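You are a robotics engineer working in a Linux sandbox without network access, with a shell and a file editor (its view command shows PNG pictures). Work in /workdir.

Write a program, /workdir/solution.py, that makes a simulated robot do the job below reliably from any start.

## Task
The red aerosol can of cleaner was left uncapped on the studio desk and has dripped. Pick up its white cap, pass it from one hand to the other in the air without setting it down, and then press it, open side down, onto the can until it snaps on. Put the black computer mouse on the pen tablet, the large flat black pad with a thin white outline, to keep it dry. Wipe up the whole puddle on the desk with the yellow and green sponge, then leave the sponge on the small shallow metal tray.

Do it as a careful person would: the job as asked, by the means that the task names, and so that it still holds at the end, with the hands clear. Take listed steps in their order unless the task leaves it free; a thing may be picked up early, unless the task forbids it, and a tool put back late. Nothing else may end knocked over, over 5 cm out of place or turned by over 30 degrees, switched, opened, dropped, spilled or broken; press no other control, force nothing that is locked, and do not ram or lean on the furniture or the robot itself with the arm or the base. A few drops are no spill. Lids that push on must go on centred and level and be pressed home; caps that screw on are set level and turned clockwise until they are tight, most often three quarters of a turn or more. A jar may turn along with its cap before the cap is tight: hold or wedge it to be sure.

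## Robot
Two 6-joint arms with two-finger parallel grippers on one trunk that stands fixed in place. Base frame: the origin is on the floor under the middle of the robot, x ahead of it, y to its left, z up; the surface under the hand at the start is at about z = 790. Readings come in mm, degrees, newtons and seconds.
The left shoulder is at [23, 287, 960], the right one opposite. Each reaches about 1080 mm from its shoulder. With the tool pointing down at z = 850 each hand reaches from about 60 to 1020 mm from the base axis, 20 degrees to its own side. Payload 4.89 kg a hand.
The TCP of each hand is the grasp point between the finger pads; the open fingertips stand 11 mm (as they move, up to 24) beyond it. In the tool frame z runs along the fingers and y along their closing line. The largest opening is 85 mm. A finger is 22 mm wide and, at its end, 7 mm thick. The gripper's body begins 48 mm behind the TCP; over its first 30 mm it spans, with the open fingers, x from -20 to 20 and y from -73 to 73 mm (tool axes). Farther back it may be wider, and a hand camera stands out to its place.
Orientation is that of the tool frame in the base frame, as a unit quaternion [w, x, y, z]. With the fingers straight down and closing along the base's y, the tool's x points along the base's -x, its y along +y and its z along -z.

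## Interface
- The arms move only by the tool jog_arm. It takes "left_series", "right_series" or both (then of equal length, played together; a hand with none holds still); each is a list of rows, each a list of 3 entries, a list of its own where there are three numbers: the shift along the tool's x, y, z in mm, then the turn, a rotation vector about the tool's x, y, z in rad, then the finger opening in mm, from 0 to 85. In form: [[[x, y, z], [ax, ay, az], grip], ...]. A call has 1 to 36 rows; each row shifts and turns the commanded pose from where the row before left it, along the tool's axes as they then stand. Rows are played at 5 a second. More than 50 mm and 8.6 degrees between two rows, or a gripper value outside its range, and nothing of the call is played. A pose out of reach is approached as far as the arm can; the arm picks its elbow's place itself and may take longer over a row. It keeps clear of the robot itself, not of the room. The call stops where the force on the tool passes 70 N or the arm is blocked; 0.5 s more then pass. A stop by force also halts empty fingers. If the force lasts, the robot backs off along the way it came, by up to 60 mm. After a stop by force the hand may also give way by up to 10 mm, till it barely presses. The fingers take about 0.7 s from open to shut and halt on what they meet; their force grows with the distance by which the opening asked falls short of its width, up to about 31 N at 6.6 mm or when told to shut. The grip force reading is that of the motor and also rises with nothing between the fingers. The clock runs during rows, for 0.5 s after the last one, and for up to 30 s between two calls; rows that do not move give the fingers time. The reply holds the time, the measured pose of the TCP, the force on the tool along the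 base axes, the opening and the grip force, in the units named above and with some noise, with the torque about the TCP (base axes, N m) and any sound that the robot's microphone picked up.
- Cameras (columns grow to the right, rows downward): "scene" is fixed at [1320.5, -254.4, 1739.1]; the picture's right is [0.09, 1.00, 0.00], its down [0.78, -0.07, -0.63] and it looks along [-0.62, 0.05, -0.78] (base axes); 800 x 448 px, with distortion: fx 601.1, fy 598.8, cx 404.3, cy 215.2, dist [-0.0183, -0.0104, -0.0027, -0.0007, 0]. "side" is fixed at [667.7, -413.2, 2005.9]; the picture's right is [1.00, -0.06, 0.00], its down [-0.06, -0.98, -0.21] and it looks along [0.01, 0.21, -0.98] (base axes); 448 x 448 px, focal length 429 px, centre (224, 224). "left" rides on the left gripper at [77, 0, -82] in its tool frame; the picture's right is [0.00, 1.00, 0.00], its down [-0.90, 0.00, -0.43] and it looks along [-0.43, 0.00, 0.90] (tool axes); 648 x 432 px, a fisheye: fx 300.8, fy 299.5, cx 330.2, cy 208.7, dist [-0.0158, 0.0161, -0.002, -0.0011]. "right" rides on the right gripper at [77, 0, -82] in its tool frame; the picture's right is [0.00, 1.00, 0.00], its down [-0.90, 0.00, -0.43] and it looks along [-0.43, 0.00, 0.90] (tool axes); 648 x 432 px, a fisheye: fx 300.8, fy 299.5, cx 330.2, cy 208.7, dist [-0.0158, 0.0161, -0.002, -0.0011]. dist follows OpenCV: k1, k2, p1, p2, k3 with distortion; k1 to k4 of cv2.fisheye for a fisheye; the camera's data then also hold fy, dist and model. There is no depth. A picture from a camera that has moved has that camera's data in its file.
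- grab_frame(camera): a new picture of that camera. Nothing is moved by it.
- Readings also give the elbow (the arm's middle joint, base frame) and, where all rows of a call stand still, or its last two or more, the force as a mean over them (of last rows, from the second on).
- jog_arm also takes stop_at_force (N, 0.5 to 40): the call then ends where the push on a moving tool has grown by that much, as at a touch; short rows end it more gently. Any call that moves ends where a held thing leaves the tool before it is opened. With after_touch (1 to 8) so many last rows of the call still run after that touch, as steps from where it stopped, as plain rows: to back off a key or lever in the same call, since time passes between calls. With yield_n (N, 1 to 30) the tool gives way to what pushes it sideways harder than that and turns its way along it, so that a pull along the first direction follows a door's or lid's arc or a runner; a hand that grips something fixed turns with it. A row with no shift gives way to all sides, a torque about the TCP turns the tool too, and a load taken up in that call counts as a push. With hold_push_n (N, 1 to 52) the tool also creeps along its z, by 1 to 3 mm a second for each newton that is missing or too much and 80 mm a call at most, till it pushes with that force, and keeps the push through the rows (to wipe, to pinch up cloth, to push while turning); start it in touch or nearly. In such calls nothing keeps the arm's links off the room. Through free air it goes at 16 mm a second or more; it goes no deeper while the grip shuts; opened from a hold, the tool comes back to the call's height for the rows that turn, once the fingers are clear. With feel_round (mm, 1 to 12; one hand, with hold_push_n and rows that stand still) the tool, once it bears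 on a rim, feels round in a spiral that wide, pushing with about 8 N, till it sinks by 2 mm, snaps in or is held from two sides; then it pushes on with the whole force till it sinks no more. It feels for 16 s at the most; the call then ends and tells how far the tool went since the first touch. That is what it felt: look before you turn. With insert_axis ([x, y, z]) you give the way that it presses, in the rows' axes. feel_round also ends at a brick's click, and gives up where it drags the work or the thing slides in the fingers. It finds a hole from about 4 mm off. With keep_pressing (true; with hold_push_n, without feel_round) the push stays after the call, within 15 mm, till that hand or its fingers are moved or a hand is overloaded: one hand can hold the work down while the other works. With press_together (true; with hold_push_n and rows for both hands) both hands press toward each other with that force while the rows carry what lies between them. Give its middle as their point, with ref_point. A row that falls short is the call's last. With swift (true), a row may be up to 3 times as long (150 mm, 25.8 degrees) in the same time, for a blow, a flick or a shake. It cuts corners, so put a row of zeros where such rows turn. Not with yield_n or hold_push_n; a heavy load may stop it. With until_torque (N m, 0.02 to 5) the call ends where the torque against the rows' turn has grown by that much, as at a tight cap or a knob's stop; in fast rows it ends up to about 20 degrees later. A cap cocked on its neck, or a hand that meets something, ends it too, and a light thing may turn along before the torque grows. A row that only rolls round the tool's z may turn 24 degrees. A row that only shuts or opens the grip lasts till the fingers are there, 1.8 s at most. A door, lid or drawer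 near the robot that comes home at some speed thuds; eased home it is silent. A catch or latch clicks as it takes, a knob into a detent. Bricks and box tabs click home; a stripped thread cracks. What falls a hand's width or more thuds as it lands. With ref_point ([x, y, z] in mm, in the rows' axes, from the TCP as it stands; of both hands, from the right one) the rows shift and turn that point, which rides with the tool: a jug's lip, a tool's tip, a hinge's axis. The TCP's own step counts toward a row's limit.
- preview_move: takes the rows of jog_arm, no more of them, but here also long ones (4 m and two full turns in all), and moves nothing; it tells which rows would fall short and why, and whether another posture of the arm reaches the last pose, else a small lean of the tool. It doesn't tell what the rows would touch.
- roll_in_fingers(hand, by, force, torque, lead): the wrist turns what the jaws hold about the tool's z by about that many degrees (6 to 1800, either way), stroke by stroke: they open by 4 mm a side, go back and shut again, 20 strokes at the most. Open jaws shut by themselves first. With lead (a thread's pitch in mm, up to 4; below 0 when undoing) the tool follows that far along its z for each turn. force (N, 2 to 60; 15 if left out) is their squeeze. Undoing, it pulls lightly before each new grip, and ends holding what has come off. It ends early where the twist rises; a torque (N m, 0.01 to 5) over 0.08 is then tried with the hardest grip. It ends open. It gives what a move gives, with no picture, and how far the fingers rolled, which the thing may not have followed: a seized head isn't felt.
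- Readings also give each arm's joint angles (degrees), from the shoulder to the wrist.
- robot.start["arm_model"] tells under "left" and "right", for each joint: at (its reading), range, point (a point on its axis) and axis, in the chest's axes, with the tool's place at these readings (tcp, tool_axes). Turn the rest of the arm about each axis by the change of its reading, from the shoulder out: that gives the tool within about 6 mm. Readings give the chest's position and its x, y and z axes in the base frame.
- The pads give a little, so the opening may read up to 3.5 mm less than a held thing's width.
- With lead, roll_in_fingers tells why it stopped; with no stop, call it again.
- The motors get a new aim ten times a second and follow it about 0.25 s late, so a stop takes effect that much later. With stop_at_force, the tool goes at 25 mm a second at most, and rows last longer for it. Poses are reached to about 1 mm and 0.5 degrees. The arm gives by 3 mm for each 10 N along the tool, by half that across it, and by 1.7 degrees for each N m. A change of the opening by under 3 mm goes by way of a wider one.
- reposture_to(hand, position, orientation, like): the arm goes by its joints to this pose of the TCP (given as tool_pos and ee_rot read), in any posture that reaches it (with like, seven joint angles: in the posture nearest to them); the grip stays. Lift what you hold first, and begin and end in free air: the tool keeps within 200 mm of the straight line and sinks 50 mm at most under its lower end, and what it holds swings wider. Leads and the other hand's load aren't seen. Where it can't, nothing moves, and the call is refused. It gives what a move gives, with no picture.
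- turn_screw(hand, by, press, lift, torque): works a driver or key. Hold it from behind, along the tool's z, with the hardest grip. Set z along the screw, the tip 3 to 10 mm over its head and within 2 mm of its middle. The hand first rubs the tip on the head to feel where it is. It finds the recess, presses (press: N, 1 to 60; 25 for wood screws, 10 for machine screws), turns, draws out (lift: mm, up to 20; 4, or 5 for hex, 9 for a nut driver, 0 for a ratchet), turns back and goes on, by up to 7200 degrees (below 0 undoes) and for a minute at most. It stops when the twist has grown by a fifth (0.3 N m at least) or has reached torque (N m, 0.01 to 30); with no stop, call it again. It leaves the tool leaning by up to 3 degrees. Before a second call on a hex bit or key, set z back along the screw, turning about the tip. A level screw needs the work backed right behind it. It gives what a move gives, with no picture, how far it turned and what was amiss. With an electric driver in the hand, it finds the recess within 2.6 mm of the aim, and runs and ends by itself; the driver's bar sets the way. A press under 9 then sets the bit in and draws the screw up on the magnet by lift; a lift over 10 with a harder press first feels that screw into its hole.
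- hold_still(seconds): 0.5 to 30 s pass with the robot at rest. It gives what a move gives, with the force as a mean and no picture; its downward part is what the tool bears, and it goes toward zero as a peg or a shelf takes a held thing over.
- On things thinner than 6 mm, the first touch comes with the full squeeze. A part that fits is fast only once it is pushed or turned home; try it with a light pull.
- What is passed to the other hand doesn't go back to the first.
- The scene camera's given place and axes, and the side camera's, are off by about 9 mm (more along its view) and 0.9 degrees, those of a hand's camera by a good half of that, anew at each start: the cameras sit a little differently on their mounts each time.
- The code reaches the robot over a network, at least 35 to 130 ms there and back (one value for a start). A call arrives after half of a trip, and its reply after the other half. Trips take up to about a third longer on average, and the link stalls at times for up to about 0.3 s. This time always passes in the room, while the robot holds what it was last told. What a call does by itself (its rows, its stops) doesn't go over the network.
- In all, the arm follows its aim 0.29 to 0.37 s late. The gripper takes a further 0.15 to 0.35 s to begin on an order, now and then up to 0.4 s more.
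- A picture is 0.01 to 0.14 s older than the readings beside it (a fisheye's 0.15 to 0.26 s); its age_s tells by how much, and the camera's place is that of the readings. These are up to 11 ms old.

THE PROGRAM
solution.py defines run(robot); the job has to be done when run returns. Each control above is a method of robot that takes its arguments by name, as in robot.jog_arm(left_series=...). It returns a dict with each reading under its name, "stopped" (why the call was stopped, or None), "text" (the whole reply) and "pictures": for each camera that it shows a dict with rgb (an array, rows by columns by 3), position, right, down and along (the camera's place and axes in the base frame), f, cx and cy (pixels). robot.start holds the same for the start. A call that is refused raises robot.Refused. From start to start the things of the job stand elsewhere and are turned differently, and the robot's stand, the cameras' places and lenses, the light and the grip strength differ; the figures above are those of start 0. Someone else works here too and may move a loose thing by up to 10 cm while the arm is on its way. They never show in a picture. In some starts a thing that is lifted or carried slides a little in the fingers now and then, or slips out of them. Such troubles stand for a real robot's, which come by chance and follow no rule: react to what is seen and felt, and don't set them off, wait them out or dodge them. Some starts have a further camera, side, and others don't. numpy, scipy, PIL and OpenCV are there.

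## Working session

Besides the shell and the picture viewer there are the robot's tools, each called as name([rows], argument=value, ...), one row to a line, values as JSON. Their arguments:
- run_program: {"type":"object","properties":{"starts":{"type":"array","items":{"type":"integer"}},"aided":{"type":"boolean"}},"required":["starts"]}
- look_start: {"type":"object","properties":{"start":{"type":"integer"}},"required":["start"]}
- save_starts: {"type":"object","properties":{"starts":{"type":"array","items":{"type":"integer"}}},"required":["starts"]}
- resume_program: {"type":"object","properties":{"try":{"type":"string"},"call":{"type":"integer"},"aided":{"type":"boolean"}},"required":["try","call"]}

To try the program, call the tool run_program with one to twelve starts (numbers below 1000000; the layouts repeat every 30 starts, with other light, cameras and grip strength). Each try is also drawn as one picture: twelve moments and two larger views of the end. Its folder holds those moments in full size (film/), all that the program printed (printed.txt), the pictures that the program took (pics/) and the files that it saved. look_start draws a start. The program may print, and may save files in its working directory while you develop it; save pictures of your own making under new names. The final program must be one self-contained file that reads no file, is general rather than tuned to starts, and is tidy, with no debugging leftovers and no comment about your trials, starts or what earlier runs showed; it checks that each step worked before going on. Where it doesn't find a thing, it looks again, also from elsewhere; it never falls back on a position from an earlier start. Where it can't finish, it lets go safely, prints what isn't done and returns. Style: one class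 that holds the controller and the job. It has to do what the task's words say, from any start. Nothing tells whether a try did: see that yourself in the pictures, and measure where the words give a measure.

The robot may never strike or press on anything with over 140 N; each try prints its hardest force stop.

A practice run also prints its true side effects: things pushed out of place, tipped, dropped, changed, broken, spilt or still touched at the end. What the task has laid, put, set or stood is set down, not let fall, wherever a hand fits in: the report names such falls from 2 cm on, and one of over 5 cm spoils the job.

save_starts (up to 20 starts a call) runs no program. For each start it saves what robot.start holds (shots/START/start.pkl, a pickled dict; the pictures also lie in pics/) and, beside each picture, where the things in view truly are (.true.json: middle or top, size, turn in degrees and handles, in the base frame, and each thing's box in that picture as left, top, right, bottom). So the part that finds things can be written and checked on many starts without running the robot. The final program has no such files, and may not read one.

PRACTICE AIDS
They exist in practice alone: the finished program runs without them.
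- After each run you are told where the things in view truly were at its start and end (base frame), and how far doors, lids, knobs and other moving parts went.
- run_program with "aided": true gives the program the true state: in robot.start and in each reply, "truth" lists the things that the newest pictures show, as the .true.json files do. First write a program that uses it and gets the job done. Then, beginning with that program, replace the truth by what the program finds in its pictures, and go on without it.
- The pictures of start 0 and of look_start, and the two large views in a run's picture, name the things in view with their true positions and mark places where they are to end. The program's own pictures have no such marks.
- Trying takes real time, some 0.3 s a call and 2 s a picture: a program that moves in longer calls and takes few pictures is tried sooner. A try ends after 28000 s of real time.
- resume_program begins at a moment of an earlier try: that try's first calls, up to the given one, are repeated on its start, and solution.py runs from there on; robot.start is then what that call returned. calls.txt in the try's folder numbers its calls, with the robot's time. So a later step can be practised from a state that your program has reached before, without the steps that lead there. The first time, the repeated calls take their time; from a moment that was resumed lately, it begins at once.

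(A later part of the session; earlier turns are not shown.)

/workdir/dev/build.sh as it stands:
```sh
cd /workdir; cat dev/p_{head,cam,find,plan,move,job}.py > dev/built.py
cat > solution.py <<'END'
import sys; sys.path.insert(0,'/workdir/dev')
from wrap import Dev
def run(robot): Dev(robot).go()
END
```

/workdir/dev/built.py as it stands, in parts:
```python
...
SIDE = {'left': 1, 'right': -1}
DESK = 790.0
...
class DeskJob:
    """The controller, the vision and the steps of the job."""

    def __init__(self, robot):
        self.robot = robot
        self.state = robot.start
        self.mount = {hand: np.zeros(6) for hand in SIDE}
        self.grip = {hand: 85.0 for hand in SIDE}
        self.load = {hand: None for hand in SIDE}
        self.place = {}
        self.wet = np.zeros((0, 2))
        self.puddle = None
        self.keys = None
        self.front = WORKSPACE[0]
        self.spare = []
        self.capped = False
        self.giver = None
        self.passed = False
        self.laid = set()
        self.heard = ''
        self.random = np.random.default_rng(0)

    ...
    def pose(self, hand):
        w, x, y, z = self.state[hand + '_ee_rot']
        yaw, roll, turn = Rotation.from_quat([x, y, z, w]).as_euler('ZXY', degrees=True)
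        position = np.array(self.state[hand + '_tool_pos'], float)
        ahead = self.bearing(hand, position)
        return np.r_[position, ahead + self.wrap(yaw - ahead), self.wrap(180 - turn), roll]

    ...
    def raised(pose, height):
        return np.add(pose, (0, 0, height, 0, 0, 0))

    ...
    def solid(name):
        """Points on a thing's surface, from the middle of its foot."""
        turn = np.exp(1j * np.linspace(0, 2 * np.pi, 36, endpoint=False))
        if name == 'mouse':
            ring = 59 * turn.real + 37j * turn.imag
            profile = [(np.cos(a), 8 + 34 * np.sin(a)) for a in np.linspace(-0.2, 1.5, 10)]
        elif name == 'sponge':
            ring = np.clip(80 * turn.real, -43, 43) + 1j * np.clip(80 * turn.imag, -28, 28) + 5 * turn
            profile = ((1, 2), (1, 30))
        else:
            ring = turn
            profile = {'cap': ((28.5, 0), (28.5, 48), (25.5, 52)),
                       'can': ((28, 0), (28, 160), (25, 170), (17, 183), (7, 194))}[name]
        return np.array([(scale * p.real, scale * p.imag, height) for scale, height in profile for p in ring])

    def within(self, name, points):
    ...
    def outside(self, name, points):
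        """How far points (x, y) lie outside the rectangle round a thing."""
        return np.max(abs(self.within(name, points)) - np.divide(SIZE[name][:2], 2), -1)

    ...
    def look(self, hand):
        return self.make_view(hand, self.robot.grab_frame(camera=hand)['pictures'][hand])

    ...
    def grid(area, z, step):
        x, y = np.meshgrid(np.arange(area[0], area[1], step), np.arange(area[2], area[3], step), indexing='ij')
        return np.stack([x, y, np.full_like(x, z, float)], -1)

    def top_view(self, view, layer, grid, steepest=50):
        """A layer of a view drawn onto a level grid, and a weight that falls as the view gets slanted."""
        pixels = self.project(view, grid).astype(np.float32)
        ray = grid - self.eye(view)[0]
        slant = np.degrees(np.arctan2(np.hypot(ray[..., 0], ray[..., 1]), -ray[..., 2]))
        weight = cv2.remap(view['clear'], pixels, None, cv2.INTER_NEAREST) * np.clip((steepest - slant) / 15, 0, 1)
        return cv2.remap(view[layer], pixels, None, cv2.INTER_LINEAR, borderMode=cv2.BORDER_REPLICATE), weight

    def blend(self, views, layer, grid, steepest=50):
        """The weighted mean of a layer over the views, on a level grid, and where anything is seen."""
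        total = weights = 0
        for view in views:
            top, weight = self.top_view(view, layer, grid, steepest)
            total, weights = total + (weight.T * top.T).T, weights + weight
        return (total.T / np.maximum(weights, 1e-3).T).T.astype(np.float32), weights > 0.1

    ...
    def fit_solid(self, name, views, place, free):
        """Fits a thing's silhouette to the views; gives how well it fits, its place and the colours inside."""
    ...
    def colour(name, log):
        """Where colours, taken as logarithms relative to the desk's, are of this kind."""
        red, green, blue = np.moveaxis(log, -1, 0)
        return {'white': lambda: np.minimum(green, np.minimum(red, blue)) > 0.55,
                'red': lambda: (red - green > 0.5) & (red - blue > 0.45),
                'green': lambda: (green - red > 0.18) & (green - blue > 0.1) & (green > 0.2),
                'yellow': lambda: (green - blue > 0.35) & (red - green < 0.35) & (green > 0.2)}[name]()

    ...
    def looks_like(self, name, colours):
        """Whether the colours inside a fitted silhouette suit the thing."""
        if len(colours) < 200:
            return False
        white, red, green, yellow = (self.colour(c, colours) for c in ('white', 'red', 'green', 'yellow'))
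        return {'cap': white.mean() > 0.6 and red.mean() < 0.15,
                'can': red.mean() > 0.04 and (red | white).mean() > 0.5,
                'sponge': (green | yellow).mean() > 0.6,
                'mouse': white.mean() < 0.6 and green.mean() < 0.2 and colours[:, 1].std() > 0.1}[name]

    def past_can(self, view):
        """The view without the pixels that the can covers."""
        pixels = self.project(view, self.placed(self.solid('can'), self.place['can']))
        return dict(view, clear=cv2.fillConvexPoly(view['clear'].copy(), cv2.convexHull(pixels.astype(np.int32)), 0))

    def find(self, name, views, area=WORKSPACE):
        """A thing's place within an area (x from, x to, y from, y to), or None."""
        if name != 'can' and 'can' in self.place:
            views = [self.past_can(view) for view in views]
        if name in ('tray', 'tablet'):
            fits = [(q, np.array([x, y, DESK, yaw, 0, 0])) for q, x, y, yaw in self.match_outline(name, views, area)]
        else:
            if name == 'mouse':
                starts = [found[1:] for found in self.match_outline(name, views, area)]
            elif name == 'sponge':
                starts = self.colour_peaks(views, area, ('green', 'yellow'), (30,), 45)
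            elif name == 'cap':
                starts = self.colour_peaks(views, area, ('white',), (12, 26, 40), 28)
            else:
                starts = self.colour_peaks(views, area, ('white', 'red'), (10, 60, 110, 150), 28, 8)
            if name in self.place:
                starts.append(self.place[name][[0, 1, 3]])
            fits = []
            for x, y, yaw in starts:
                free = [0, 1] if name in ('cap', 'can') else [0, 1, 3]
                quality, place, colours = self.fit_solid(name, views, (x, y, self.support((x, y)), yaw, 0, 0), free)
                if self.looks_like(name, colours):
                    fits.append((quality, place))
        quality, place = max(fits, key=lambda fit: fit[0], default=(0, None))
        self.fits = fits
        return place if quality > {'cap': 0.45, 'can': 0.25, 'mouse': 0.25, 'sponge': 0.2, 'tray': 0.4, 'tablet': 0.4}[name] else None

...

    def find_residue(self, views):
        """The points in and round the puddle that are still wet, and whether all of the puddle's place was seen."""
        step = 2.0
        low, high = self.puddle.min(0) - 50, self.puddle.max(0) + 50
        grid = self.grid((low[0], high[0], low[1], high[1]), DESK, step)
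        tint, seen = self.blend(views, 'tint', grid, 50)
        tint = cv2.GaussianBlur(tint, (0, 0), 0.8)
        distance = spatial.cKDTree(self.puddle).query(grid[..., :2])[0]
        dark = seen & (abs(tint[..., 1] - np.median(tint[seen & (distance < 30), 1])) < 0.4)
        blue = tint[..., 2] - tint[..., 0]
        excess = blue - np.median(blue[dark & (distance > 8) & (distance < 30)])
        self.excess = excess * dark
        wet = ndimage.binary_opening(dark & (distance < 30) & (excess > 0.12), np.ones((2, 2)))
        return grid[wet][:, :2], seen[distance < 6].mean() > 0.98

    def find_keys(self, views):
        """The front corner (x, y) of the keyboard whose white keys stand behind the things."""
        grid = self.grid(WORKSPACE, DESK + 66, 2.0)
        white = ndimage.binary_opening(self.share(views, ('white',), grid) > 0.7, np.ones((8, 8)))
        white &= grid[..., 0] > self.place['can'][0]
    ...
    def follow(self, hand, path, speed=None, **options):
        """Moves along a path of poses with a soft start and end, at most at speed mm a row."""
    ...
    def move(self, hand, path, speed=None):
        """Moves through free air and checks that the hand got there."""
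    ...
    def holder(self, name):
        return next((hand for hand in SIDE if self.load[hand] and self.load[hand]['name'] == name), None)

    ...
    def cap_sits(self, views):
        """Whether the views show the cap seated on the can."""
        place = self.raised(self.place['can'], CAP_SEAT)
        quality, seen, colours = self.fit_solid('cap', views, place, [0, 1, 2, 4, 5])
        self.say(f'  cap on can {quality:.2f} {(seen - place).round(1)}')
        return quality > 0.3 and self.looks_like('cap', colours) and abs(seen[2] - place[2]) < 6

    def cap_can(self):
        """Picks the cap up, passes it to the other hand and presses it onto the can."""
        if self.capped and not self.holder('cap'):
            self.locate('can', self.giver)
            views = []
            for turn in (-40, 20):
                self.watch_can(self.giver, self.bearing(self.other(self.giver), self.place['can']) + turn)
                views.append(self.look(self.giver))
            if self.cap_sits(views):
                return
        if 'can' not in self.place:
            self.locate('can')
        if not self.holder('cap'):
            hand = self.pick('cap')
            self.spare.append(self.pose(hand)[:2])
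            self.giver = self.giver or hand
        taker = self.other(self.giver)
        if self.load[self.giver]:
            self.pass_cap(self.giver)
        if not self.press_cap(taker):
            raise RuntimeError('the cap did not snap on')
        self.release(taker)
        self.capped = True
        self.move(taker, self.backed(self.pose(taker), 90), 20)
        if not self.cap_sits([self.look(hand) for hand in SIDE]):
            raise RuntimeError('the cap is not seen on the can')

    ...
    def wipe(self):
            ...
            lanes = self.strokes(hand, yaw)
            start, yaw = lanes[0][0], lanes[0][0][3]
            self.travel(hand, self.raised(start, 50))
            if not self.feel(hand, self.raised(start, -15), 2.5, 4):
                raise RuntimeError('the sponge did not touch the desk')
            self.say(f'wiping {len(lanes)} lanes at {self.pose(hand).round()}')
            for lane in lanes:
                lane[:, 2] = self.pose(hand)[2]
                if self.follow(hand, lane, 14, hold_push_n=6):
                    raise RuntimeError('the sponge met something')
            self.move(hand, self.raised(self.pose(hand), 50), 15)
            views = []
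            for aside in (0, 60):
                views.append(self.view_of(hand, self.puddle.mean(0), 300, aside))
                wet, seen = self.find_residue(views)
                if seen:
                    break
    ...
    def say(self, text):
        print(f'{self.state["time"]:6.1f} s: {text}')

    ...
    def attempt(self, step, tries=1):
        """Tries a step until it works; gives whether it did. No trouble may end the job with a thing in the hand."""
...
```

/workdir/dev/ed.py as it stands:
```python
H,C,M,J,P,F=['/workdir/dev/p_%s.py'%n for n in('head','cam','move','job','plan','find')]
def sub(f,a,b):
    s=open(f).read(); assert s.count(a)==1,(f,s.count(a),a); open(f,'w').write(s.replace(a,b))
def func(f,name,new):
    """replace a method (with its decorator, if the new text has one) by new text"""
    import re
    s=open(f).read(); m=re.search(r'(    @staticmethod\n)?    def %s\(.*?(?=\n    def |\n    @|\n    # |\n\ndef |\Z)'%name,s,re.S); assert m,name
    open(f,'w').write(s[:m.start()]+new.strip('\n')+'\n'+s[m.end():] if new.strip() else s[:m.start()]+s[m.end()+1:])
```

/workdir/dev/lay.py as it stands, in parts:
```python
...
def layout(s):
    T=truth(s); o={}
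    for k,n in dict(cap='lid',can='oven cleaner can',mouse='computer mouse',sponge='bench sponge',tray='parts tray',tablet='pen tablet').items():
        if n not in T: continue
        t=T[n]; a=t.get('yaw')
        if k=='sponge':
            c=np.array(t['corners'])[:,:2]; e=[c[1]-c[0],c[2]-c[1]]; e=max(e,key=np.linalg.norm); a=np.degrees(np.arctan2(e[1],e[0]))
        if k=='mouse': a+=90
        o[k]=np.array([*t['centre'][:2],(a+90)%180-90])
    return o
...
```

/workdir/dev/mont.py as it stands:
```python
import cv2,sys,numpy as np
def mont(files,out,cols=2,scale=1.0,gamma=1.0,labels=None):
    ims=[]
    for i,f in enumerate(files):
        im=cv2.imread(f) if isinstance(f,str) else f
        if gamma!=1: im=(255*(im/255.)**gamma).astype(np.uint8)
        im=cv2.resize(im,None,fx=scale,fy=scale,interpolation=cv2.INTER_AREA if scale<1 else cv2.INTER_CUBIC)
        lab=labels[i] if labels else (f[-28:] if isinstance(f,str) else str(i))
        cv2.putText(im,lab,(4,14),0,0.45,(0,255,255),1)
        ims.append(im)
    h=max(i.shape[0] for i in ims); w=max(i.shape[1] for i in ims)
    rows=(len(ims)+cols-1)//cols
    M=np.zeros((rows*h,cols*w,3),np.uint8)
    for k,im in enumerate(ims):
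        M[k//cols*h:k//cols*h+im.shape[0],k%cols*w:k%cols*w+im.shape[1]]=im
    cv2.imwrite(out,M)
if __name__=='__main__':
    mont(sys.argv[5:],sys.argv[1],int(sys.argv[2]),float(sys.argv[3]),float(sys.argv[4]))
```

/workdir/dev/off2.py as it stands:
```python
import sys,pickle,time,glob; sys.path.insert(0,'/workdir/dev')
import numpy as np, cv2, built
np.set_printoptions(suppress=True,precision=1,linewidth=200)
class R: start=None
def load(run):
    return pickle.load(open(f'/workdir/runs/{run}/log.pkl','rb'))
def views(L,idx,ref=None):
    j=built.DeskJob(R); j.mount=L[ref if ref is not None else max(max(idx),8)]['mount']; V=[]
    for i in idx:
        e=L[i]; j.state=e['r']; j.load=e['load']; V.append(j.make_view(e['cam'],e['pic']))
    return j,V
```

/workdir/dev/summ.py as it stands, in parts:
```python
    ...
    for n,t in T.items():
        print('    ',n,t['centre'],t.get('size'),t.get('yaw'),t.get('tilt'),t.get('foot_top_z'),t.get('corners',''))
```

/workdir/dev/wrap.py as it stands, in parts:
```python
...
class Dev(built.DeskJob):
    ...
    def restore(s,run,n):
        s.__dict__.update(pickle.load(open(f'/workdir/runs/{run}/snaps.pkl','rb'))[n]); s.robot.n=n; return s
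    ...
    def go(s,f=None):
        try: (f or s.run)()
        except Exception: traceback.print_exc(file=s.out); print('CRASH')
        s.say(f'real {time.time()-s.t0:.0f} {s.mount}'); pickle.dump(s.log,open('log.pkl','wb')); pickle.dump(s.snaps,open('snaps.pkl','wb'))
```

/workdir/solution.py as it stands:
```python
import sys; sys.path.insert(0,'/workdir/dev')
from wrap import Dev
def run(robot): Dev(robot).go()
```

```bash
cd /workdir; cat > dev/e1.py <<'END'
import sys; sys.path.insert(0,'/workdir/dev')
from ed import *
sub(H,"""    @staticmethod
    def solid(name):""","""    def solid(self, name):""")
sub(H,"""        else:
            ring = turn
            profile = {'cap': ((28.5, 0), (28.5, 48), (25.5, 52)),
                       'can': ((28, 0), (28, 160), (25, 170), (17, 183), (7, 194))}[name]
""","""        elif name == 'cap':
            ring, profile = turn, ((28.5, 0), (28.5, 48), (25.5, 52))
        else:
            top = ((28.5, 212), (25.5, 216)) if self.capped else ((25, 170), (17, 183), (7, 194))
            ring, profile = turn, ((28, 0), (28, 160), *top)
""")
sub(J,"if not self.cap_sits([self.look(hand) for hand in SIDE]):","if not self.cap_sits([self.look(self.giver)]):")
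sub(J,"self.fit_solid('cap', views, place, [0, 1, 2, 4, 5])\n        self.say(f'  cap on can","self.fit_solid('cap', views, place, [2, 4, 5])\n        self.say(f'  cap on can")
END
python3 dev/e1.py; bash dev/build.sh
cat > dev/t_can.py <<'END'
from off2 import *
for run in sys.argv[1:]:
    L=load(run); out=[]
    true=np.array(L[-1]['truth']['oven cleaner can']['centre'][:2])
    pos=lambda e:np.array(e['r'][e['cam']+'_tool_pos'])
    capped=lambda e:e['truth'].get('lid',{}).get('foot_top_z',[0])[0]>950 and not any(e['load'].values())
    first=[i for i,e in enumerate(L) if capped(e)][0]
    g=[i for i in (first,first+1) if L[i]['r'][L[i]['cam']+'_ee_rot'] and abs(built.DeskJob.pose(type('A',(built.DeskJob,),{'__init__':lambda s:setattr(s,'state',L[i]['r'])})(),L[i]['cam'])[4])<60]
    j,V=views(L,g); j.place=dict(L[first]['place']); j.capped=True; j.say=lambda t:out.append(t); out.append(str(j.cap_sits(V)))
    pairs=[i for i in range(first,len(L)-1) if L[i]['cam']=='left' and L[i+1]['cam']=='right' and np.linalg.norm(pos(L[i])-(680,160,1080))<5 and np.linalg.norm(pos(L[i+1])-(680,-400,1080))<5]
    for idx in [[i,i+1] for i in pairs]+[[first+2]]:
        j,V=views(L,idx); j.place=dict(L[first]['place']); j.capped=True
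        x,y=j.place['can'][:2]; p=j.find('can',V,(x-135,x+135,y-135,y+135))
        q,pl,c=j.fit_solid('can',V,np.r_[true,790,0,0,0],[0,1])
        out.append(f"{idx} {None if p is None else (p[:2]-true).round()} {sorted([round(float(f[0]),2) for f in j.fits])[::-1][:2]} true {q:.2f} {(pl[:2]-true).round()} r{j.colour('red',c).mean():.2f} w{j.colour('white',c).mean():.2f}")
    print(run,'\n   '.join(out),flush=True)
END
(python3 dev/t_can.py 019_start{63,64,66,68,70} > /tmp/a.txt 2>&1 &  python3 dev/t_can.py 019_start{71,72,73,75,78} > /tmp/b.txt 2>&1; wait); cat /tmp/a.txt /tmp/b.txt
```

```text
019_start63   cap on can 0.79 [ 0.   0.  -0.9  0.   3.1 -4.3]
   True
   [21, 22] [-2.  0.] [0.57, 0.57] true 0.57 [-1. -0.] r0.25 w0.60
   [29, 30] [-1.  2.] [0.55, 0.55] true 0.55 [-1.  2.] r0.25 w0.61
   [18] [-1.  1.] [0.8, 0.75] true 0.75 [-0.  0.] r0.29 w0.65
019_start64   cap on can 0.91 [ 0.   0.  -0.6  0.   5.4  0.3]
   True
   [28, 29] [0. 1.] [0.72, 0.72] true 0.72 [0. 1.] r0.27 w0.64
   [36, 37] [1. 1.] [0.7, 0.7] true 0.70 [1. 1.] r0.27 w0.65
   [18] None [] true 0.75 [1. 1.] r0.00 w0.93
019_start66   cap on can 0.94 [ 0.   0.  -0.3  0.   5.1  1.5]
   True
   [20, 21] [-1.  0.] [0.69, 0.69] true 0.69 [-1.  0.] r0.16 w0.79
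   [28, 29] [-1. -1.] [0.69, 0.69] true 0.69 [-1. -1.] r0.15 w0.79
   [17] [-0.  1.] [0.73, 0.71] true 0.70 [-1.  1.] r0.15 w0.80
019_start68   cap on can 0.82 [ 0.   0.  -0.5  0.   5.5 -2. ]
   True
   [28, 29] [1. 3.] [0.74, 0.73] true 0.73 [1. 2.] r0.25 w0.67
   [36, 37] [1. 2.] [0.74, 0.74] true 0.74 [1. 1.] r0.25 w0.67
   [18] None [] true 0.60 [1. 0.] r0.00 w0.93
019_start70   cap on can 0.95 [ 0.   0.  -0.1  0.   4.1  0.7]
   True
   [28, 29] [-1.  2.] [0.72, 0.7] true 0.70 [-1.  1.] r0.25 w0.67
   [36, 37] [-1.  1.] [0.73, 0.71] true 0.71 [-1.  1.] r0.25 w0.67
   [18] None [] true 0.56 [-1. -1.] r0.00 w0.92
019_start71   cap on can 0.95 [0.  0.  0.7 0.  3.8 2.1]
   True
   [27, 28] [1. 2.] [0.75, 0.75] true 0.76 [1. 2.] r0.20 w0.71
   [35, 36] [2. 1.] [0.75, 0.75] true 0.74 [2. 1.] r0.20 w0.71
   [17] None [] true 0.67 [ 1. -1.] r0.00 w0.93
019_start72   cap on can 0.95 [ 0.   0.  -0.1  0.   3.6 -0.2]
   True
   [21, 22] [-1. -1.] [0.74, 0.74] true 0.74 [-1. -1.] r0.20 w0.74
   [31, 32] [-0. -1.] [0.76, 0.75] true 0.75 [-0. -0.] r0.20 w0.75
   [18] [-0.  2.] [0.73, 0.73] true 0.73 [-0.  2.] r0.23 w0.73
019_start73   cap on can 0.94 [ 0.   0.  -0.1  0.   4.5  1.1]
   True
   [28, 29] [ 1. -2.] [0.7, 0.69] true 0.68 [ 1. -2.] r0.24 w0.66
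   [39, 40] [ 1. -2.] [0.7, 0.69] true 0.68 [ 1. -2.] r0.24 w0.66
   [18] None [] true 0.65 [ 0. -1.] r0.00 w0.93
019_start75   cap on can 0.92 [ 0.   0.  -1.   0.   2.3 -1.6]
   True
   [21, 22] [-0.  0.] [0.71] true 0.72 [-0.  0.] r0.17 w0.73
   [29, 30] [0. 1.] [0.72] true 0.73 [0. 1.] r0.18 w0.72
   [18] [-1.  3.] [0.82, 0.79] true 0.80 [-1.  2.] r0.15 w0.82
019_start78   cap on can 0.92 [ 0.   0.  -0.4  0.   4.1 -0.7]
   True
   [28, 29] [1. 0.] [0.76, 0.75] true 0.75 [1. 1.] r0.22 w0.73
   [36, 37] [1. 0.] [0.75, 0.74] true 0.74 [1. 0.] r0.22 w0.73
   [18] None [] true 0.64 [ 1. -1.] r0.00 w0.93
```

```bash
cd /workdir; cat > dev/e1.py <<'END'
import sys; sys.path.insert(0,'/workdir/dev')
from ed import *
sub(F,"'can': red.mean() > 0.04 and (red | white).mean() > 0.5,","'can': (red.mean() > 0.04 and (red | white).mean() > 0.5) or white.mean() > 0.85,")
END
python3 dev/e1.py; bash dev/build.sh
cat > dev/t_res.py <<'END'
from off2 import *
from mont import mont
import re
ims=[];tags=[]
for run in sys.argv[1:]:
    L=load(run); S=pickle.load(open(f'/workdir/runs/{run}/snaps.pkl','rb')); pud=S[max(S)]['puddle']; c=pud.mean(0)
    k=[int(re.search(r'\[(\d+)\]',l).group(1)) for l in open(f'/workdir/runs/{run}/out.txt') if 'still wet' in l][-1]-1
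    j,V=views(L,[6,k]); g=j.grid((c[0]-110,c[0]+110,c[1]-135,c[1]+135),790,1.0)
    v=V[1]; top,w=j.top_view(v,'tint',g,80); im=np.clip(120+150*top,0,255).astype(np.uint8)[...,::-1].copy()
    m=np.zeros(g.shape[:2],np.uint8); q=np.int32(pud-g[0,0,:2]); m[q[:,0],q[:,1]]=1; m=cv2.dilate(m,np.ones((9,9),np.uint8))
    cv2.drawContours(im,cv2.findContours(m,cv2.RETR_EXTERNAL,cv2.CHAIN_APPROX_NONE)[0],-1,(0,255,0),1)
    ims.append(im); tags.append(run[4:])
mont(ims,'/workdir/dev/m1.png',5,1.0,0.5,tags)
END
python3 dev/t_res.py 019_start{63,64,66,68,70,71,72,73,75,78}
```

```text
(no output)
```

View /workdir/dev/m1.png

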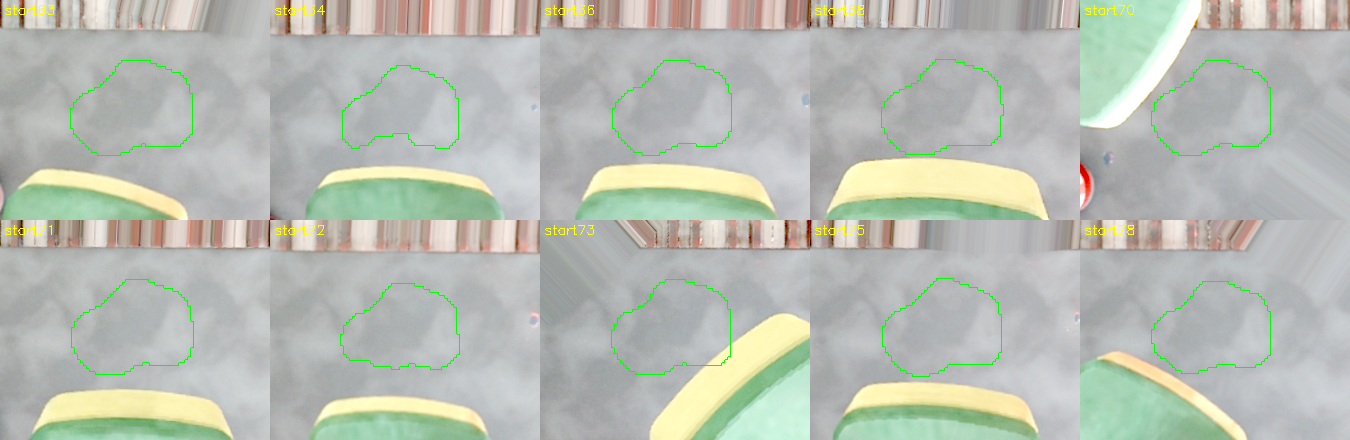

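```bash
cd /workdir; sed -i 's/g=j.grid((c\[0\]-110,c\[0\]+110,c\[1\]-135,c\[1\]+135),790,1.0)/g=j.grid((c[0]-100,c[0]+120,c[1]-220,c[1]+220),790,1.0)/; s/m1.png.,5,1.0/m1.png'"'"',3,1.0/' dev/t_res.py; python3 dev/t_res.py 019_start{63,64,66,68,70,71,72,73,75,78} 015_start46 015_start55
```

```text
(no output)
```

View /workdir/dev/m1.png

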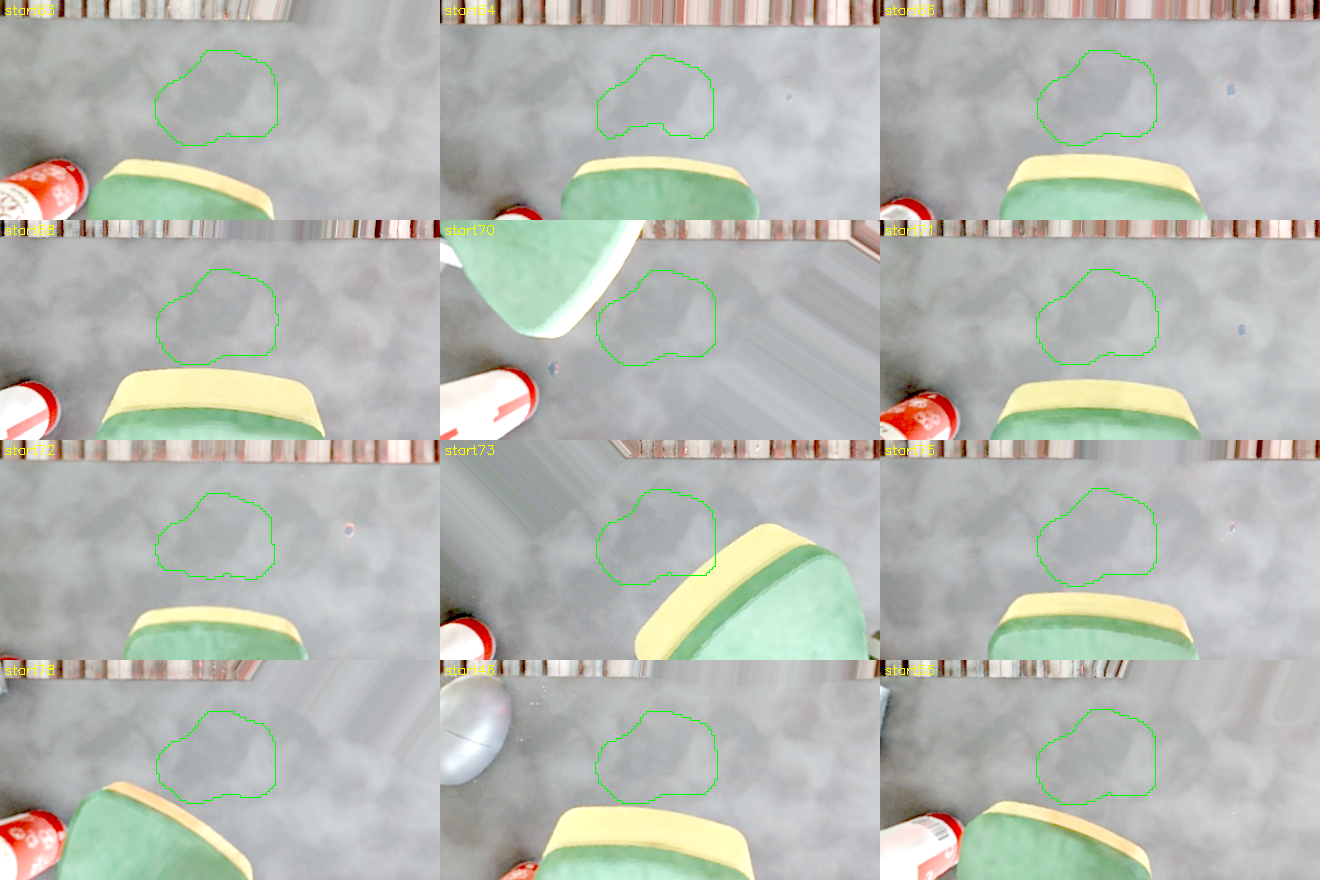

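```bash
cd /workdir; grep -n "grip\|wiping\|still" runs/019_start{66,71,72,70}/out.txt | cut -c1-140 | grep -A3 " 39\.\| 40\.\| 41\." | tail -14
cat > dev/t_drop.py <<'END'
from off2 import *
from mont import mont
from scipy import ndimage, spatial
import re
ims=[];tags=[]
for run in sys.argv[1:]:
    L=load(run); S=pickle.load(open(f'/workdir/runs/{run}/snaps.pkl','rb')); pud=S[max(S)]['puddle']; c=pud.mean(0)
    k=[int(re.search(r'\[(\d+)\]',l).group(1)) for l in open(f'/workdir/runs/{run}/out.txt') if 'still wet' in l][-1]-1
    j,V=views(L,[k],k); j.place=L[k]['place']; j.capped=True; g=j.grid((c[0]-150,c[0]+150,c[1]-190,c[1]+190),790,1.5)
    tint,seen=j.blend([j.past_can(V[0])],'tint',g,55)
    ch=cv2.GaussianBlur(tint[...,2]-tint[...,0],(0,0),0.8)
    ex=ch-ndimage.median_filter(ch,21)
    br=tint[...,1]-ndimage.median_filter(tint[...,1],21)
    ok=seen&(abs(ndimage.median_filter(tint[...,1],21))<0.45)&(g[...,0]>pud[:,0].min()-25)
    ok=ndimage.binary_erosion(ok,iterations=6)
    lab,n=ndimage.label(ok&(abs(ex)>0.06))
    out=[(int((lab==i).sum()*2.25),(g[lab==i].mean(0)[:2]-c).round().tolist(),round(float(ex[lab==i].max()),2),round(float(ex[lab==i].min()),2)) for i in range(1,n+1) if (lab==i).sum()>2]
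    print(run,sorted(out)[::-1][:4])
END
python3 dev/t_drop.py 019_start{63,64,66,68,70,71,72,73,75,78} 015_start{30,31,32,33,35,36,46,50,55,59}
```

```text
--
runs/019_start71/out.txt:54: 310.2 c107 [39]   grip left [733.5 100.8 827.1  44.3  10.1  -0. ] 39.7 7.3
runs/019_start71/out.txt:56: 325.6 c111 [39] wiping 3 lanes at [610. -26. 833.   0.  10.   0.]
runs/019_start71/out.txt:57: 350.4 c118 [40] 0 mm2 still wet, True
runs/019_start72/out.txt:16:  69.5 c22 [11]   grip left [581.6 -80.  837.4 -57.9   0.3   0.2] 55.7 44.7
--
runs/019_start72/out.txt:56: 276.9 c100 [35]   grip left [707.4  86.4 824.6  29.4   0.3   0.1] 39.9 9.2
runs/019_start72/out.txt:58: 292.3 c104 [35] wiping 3 lanes at [563. -26. 830.  -0.  -0.   0.]
runs/019_start72/out.txt:59: 316.4 c111 [36] 0 mm2 still wet, True
runs/019_start70/out.txt:16:  60.5 c22 [11]   grip left [529.7 -78.8 838.7 -21.6  19.8   0.1] 56.9 31.9
--
runs/019_start70/out.txt:55: 307.3 c111 [40]   grip left [ 661.2   20.1  825.3 -158.7   -0.3   -0.2] 39.0 8.9
runs/019_start70/out.txt:57: 323.3 c115 [40] wiping 4 lanes at [ 486.  162.  830. -135.   -0.    0.]
runs/019_start70/out.txt:58: 353.4 c123 [41] 0 mm2 still wet, True
019_start63 [(657, [81.0, -165.0], 0.42, -0.83)]
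019_start64 [(63, [102.0, -161.0], -0.06, -0.09), (42, [-15.0, 130.0], -0.06, -0.08), (40, [-3.0, 129.0], 0.2, 0.06)]
019_start66 [(103, [-10.0, 130.0], 0.3, 0.06), (45, [-23.0, 131.0], -0.06, -0.09)]
019_start68 [(27, [24.0, 142.0], -0.06, -0.08)]
019_start70 [(123, [48.0, -108.0], 0.28, -0.15)]
019_start71 [(83, [10.0, 142.0], 0.26, 0.07), (27, [22.0, 144.0], -0.06, -0.08)]
019_start72 [(164, [-15.0, 129.0], 0.22, -0.44), (29, [-3.0, 128.0], -0.06, -0.13), (20, [9.0, 122.0], -0.06, -0.1)]
019_start73 []
019_start75 [(121, [-18.0, 132.0], 0.16, -0.26)]
019_start78 []
015_start30 []
015_start31 [(67, [5.0, 143.0], 0.23, 0.06), (36, [23.0, 143.0], -0.06, -0.07), (6, [30.0, 142.0], -0.06, -0.06)]
015_start32 [(9, [-4.0, -131.0], -0.06, -0.07)]
015_start33 []
015_start35 [(99, [34.0, -167.0], 0.21, 0.06), (29, [-4.0, -159.0], 0.13, 0.06), (20, [17.0, -165.0], 0.09, 0.06), (11, [18.0, -138.0], 0.08, 0.06)]
015_start36 []
015_start46 [(96, [-50.0, -156.0], -0.06, -0.15), (92, [-21.0, -159.0], 0.09, 0.06), (56, [-51.0, -169.0], 0.1, 0.06), (18, [-38.0, -152.0], 0.08, 0.06)]
015_start50 []
015_start55 []
015_start59 [(182, [9.0, 133.0], 0.26, 0.06), (60, [33.0, 133.0], -0.06, -0.08), (27, [14.0, 139.0], -0.06, -0.11), (9, [22.0, 139.0], -0.06, -0.07)]
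```

```bash
cd /workdir; cat > dev/e1.py <<'END'
import sys; sys.path.insert(0,'/workdir/dev')
from ed import *
func(F,'find_residue','''
    def find_residue(self, views):
        """What is left of the puddle, drops pushed aside included, and whether all of its place was seen."""
        step = 2.0
        low, high = self.puddle.min(0) - 130, self.puddle.max(0) + 130
        grid = self.grid((low[0], high[0], low[1], high[1]), DESK, step)
        tint, seen = self.blend([self.past_can(view) for view in views], 'tint', grid, 55)
        tint = cv2.GaussianBlur(tint, (0, 0), 0.7)
        distance = spatial.cKDTree(self.puddle).query(grid[..., :2])[0]
        dark = seen & (abs(tint[..., 1] - np.median(tint[seen & (distance < 30), 1])) < 0.4)
        blue = tint[..., 2] - tint[..., 0]
        patches = (distance < 30) & (blue - np.median(blue[dark & (distance > 8) & (distance < 30)]) > 0.12)
        bare = ndimage.binary_erosion(seen, iterations=4) & (distance < 105) & (grid[..., 0] > self.front - 25)
        for name in self.place:
            bare &= self.outside(name, grid) > 18
        drops = bare & (blue - ndimage.median_filter(blue, 15) > 0.11)
        wet = ndimage.binary_opening(dark & (patches | drops), np.ones((2, 2)))
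        return grid[wet][:, :2], seen[distance < 6].mean() > 0.98
''')
sub(F,"""        \"\"\"The view without the pixels that the can covers.\"\"\"
""","""        \"\"\"The view without the pixels that the can covers.\"\"\"
        if 'can' not in self.place:
            return view
""")
sub(F,"if name != 'can' and 'can' in self.place:","if name != 'can':")
sub(J,"self.follow(hand, lane, 14, hold_push_n=6)","self.follow(hand, lane, 7, hold_push_n=6)")
END
python3 dev/e1.py; bash dev/build.sh
cat > dev/t_drop.py <<'END'
from off2 import *
import re
for run in sys.argv[1:]:
    L=load(run); S=pickle.load(open(f'/workdir/runs/{run}/snaps.pkl','rb')); pud=S[max(S)]['puddle']; c=pud.mean(0)
    k=[int(re.search(r'\[(\d+)\]',l).group(1)) for l in open(f'/workdir/runs/{run}/out.txt') if 'still wet' in l][-1]-1
    j,V=views(L,[k],k); j.place=L[k]['place']; j.capped=True; j.puddle=pud; j.front=pud[:,0].min()
    j.place['can'][:2]=L[k]['truth']['oven cleaner can']['centre'][:2]
    wet,seen=j.find_residue(V); print(run,seen,4*len(wet),np.unique(((wet-c)/20).round()*20,axis=0).tolist())
END
python3 dev/t_drop.py 019_start{63,64,66,68,70,71,72,73,75,78} 015_start{30,31,32,33,35,36,46,50,55,59}
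cat > solution.py <<'END'
import sys; sys.path.insert(0,'/workdir/dev')
from wrap import Dev
def run(robot):
    name,n=open('/workdir/dev/which').read().split()
    s=Dev(robot).restore(name,int(n))
    def f():
        h=s.holder('sponge')
        s.move(h,s.raised(s.pose(h),45),12)
        s.attempt(s.wipe)
    s.go(f)
END
echo 019_start71 107 > dev/which
```

```text
019_start63 True 0 []
019_start64 True 16 [[-0.0, 120.0]]
019_start66 True 76 [[-20.0, 120.0], [-20.0, 140.0], [-0.0, 120.0], [-0.0, 140.0]]
019_start68 True 0 []
019_start70 True 0 []
019_start71 True 64 [[0.0, 140.0], [20.0, 140.0]]
019_start72 True 0 []
019_start73 False 0 []
019_start75 True 0 []
019_start78 True 0 []
015_start30 True 0 []
015_start31 True 40 [[0.0, 140.0]]
015_start32 True 0 []
015_start33 True 0 []
015_start35 True 0 []
015_start36 True 0 []
015_start46 True 0 []
015_start50 True 0 []
015_start55 True 0 []
015_start59 True 112 [[-0.0, 120.0], [-0.0, 140.0], [20.0, 140.0]]
```

resume_program(try="019_start71", call=107, aided=true)

```text
start 71: the program ran to its end; ended at 376 s after 15 calls; force stops 0; side effects: bench sponge is still touched; picture: runs/020_start71/film.png
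truly, at the start (base frame, mm): lid middle [580.0, -80.0, 816.0], turned -90.0 degrees; oven cleaner can middle [689.0, -88.0, 887.0], turned -106.0 degrees; computer mouse middle [556.0, 278.0, 811.0], turned -101.0 degrees; pen tablet middle [740.0, -390.0, 794.0], turned -87.0 degrees; bench sponge middle [732.0, 98.0, 806.0]; parts tray middle [496.0, -329.0, 797.0], turned -90.0 degrees; stage piano c sharp five key middle [477.0, 174.0, 736.0], turned to -0.0 degrees (shut 0.0, open 3.0); stage piano d sharp five key middle [477.0, 146.0, 736.0], turned to -0.0 degrees (shut 0.0, open 3.0); stage piano a sharp four key middle [477.0, 216.0, 736.0], turned to -0.0 degrees (shut 0.0, open 3.0)
truly, at the end (base frame, mm): lid middle [690.0, -90.0, 980.0], turned -110.0 degrees; oven cleaner can middle [690.0, -90.0, 887.0], turned -106.0 degrees; computer mouse middle [750.0, -389.0, 819.0], turned -90.0 degrees; pen tablet middle [740.0, -390.0, 794.0], turned -87.0 degrees; bench sponge middle [650.0, 76.0, 981.0]; parts tray middle [496.0, -329.0, 797.0], turned -90.0 degrees; workstation b five key middle [878.0, 80.0, 854.0], turned to -0.0 degrees (shut 0.0, open 3.0); workstation a five key middle [877.0, 105.0, 854.0], turned to -0.0 degrees (shut 0.0, open 3.0); workstation c six key middle [879.0, 61.0, 854.0], turned to -0.0 degrees (shut 0.0, open 3.0); workstation d six key middle [879.0, 36.0, 854.0], turned to -0.0 degrees (shut 0.0, open 3.0); workstation g five key middle [877.0, 130.0, 854.0], turned to -0.0 degrees (shut 0.0, open 3.0); workstation e six key middle [879.0, 10.0, 854.0], turned to -0.0 degrees (shut 0.0, open 3.0); workstation f five key middle [878.0, 155.0, 854.0], turned to -0.0 degrees (shut 0.0, open 3.0); workstation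 f six key middle [878.0, -9.0, 854.0], turned to -0.0 degrees (shut 0.0, open 3.0); workstation e five key middle [879.0, 174.0, 854.0], turned to -0.0 degrees (shut 0.0, open 3.0); workstation g six key middle [877.0, -34.0, 854.0], turned to -0.0 degrees (shut 0.0, open 3.0)
truly, parts that move: stage piano c sharp five key turns from 0 (shut) to 3 (open) degrees: -0 at the start, -0 to -0 on the way, -0 at the end; stage piano d sharp five key turns from 0 (shut) to 3 (open) degrees: -0 at the start, -0 to -0 on the way, -0 at the end; stage piano a sharp four key turns from 0 (shut) to 3 (open) degrees: -0 at the start, -0 to -0 on the way, -0 at the end; clip launcher track one pan knob turns from 0 (shut) to 270 (open) degrees: 135 at the start, 135 to 135 on the way, 135 at the end; clip launcher track two pan knob turns from 0 (shut) to 270 (open) degrees: 135 at the start, 135 to 135 on the way, 135 at the end; clip launcher track three pan knob turns from 0 (shut) to 270 (open) degrees: 135 at the start, 135 to 135 on the way, 135 at the end; clip launcher track four pan knob turns from 0 (shut) to 270 (open) degrees: 135 at the start, 135 to 135 on the way, 135 at the end; workstation c seven key turns from 0 (shut) to 3 (open) degrees: -0 at the start, -0 to -0 on the way, -0 at the end
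```

```bash
cd /workdir; cat runs/020_start71/out.txt | cut -c1-150
```

```text
 333.5 c112 [0]   left [610.2 -26.4 835.2  -0.3  10.2   0. ] F[-0.4, -0.1, 1.5] stopped in row 17 (left hand): the force on the tool changed 
 333.5 c112 [0] wiping 3 lanes at [610. -26. 835.  -0.  10.   0.]
 375.9 c122 [1] 0 mm2 still wet, True
 375.9 c122 [1] real 232 {'left': array([ 0.1, -5.8, -2. , -0.1,  0.5,  0. ]), 'right': array([ 0.8, -6.9, -3.2, -0.4, -0.2, -0.2])}
```

```bash
cd /workdir; cat > dev/t_res.py <<'END'
from off2 import *
from mont import mont
import re
ims=[];tags=[]
for run in sys.argv[1:]:
    L=load(run); S=pickle.load(open(f'/workdir/runs/{run}/snaps.pkl','rb')); pud=S[max(S)]['puddle']; c=pud.mean(0)
    k=[int(re.search(r'\[(\d+)\]',l).group(1)) for l in open(f'/workdir/runs/{run}/out.txt') if 'still wet' in l][-1]-1
    j,V=views(L,[k],k); g=j.grid((c[0]-100,c[0]+120,c[1]-220,c[1]+220),790,1.0)
    top,w=j.top_view(V[0],'tint',g,80); im=np.clip(120+150*top,0,255).astype(np.uint8)[...,::-1].copy()
    m=np.zeros(g.shape[:2],np.uint8); q=np.int32(pud-g[0,0,:2]); m[q[:,0],q[:,1]]=1; m=cv2.dilate(m,np.ones((9,9),np.uint8))
    cv2.drawContours(im,cv2.findContours(m,cv2.RETR_EXTERNAL,cv2.CHAIN_APPROX_NONE)[0],-1,(0,255,0),1)
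    ims.append(im); tags.append(run)
mont(ims,'/workdir/dev/m1.png',min(3,len(ims)),1.0,0.5,tags)
END
python3 dev/t_res.py 019_start71 020_start71; grep -n "def find_residue" -A19 dev/p_find.py
```

```text
235:    def find_residue(self, views):
236-        """What is left of the puddle, drops pushed aside included, and whether all of its place was seen."""
237-        step = 2.0
238-        low, high = self.puddle.min(0) - 130, self.puddle.max(0) + 130
239-        grid = self.grid((low[0], high[0], low[1], high[1]), DESK, step)
240-        tint, seen = self.blend([self.past_can(view) for view in views], 'tint', grid, 55)
241-        tint = cv2.GaussianBlur(tint, (0, 0), 0.7)
242-        distance = spatial.cKDTree(self.puddle).query(grid[..., :2])[0]
243-        dark = seen & (abs(tint[..., 1] - np.median(tint[seen & (distance < 30), 1])) < 0.4)
244-        blue = tint[..., 2] - tint[..., 0]
245-        patches = (distance < 30) & (blue - np.median(blue[dark & (distance > 8) & (distance < 30)]) > 0.12)
246-        bare = ndimage.binary_erosion(seen, iterations=4) & (distance < 105) & (grid[..., 0] > self.front - 25)
247-        for name in self.place:
248-            bare &= self.outside(name, grid) > 18
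249-        drops = bare & (blue - ndimage.median_filter(blue, 15) > 0.11)
250-        wet = ndimage.binary_opening(dark & (patches | drops), np.ones((2, 2)))
251-        return grid[wet][:, :2], seen[distance < 6].mean() > 0.98
252-
253-    def find_keys(self, views):
254-        """The front corner (x, y) of the keyboard whose white keys stand behind the things."""
```

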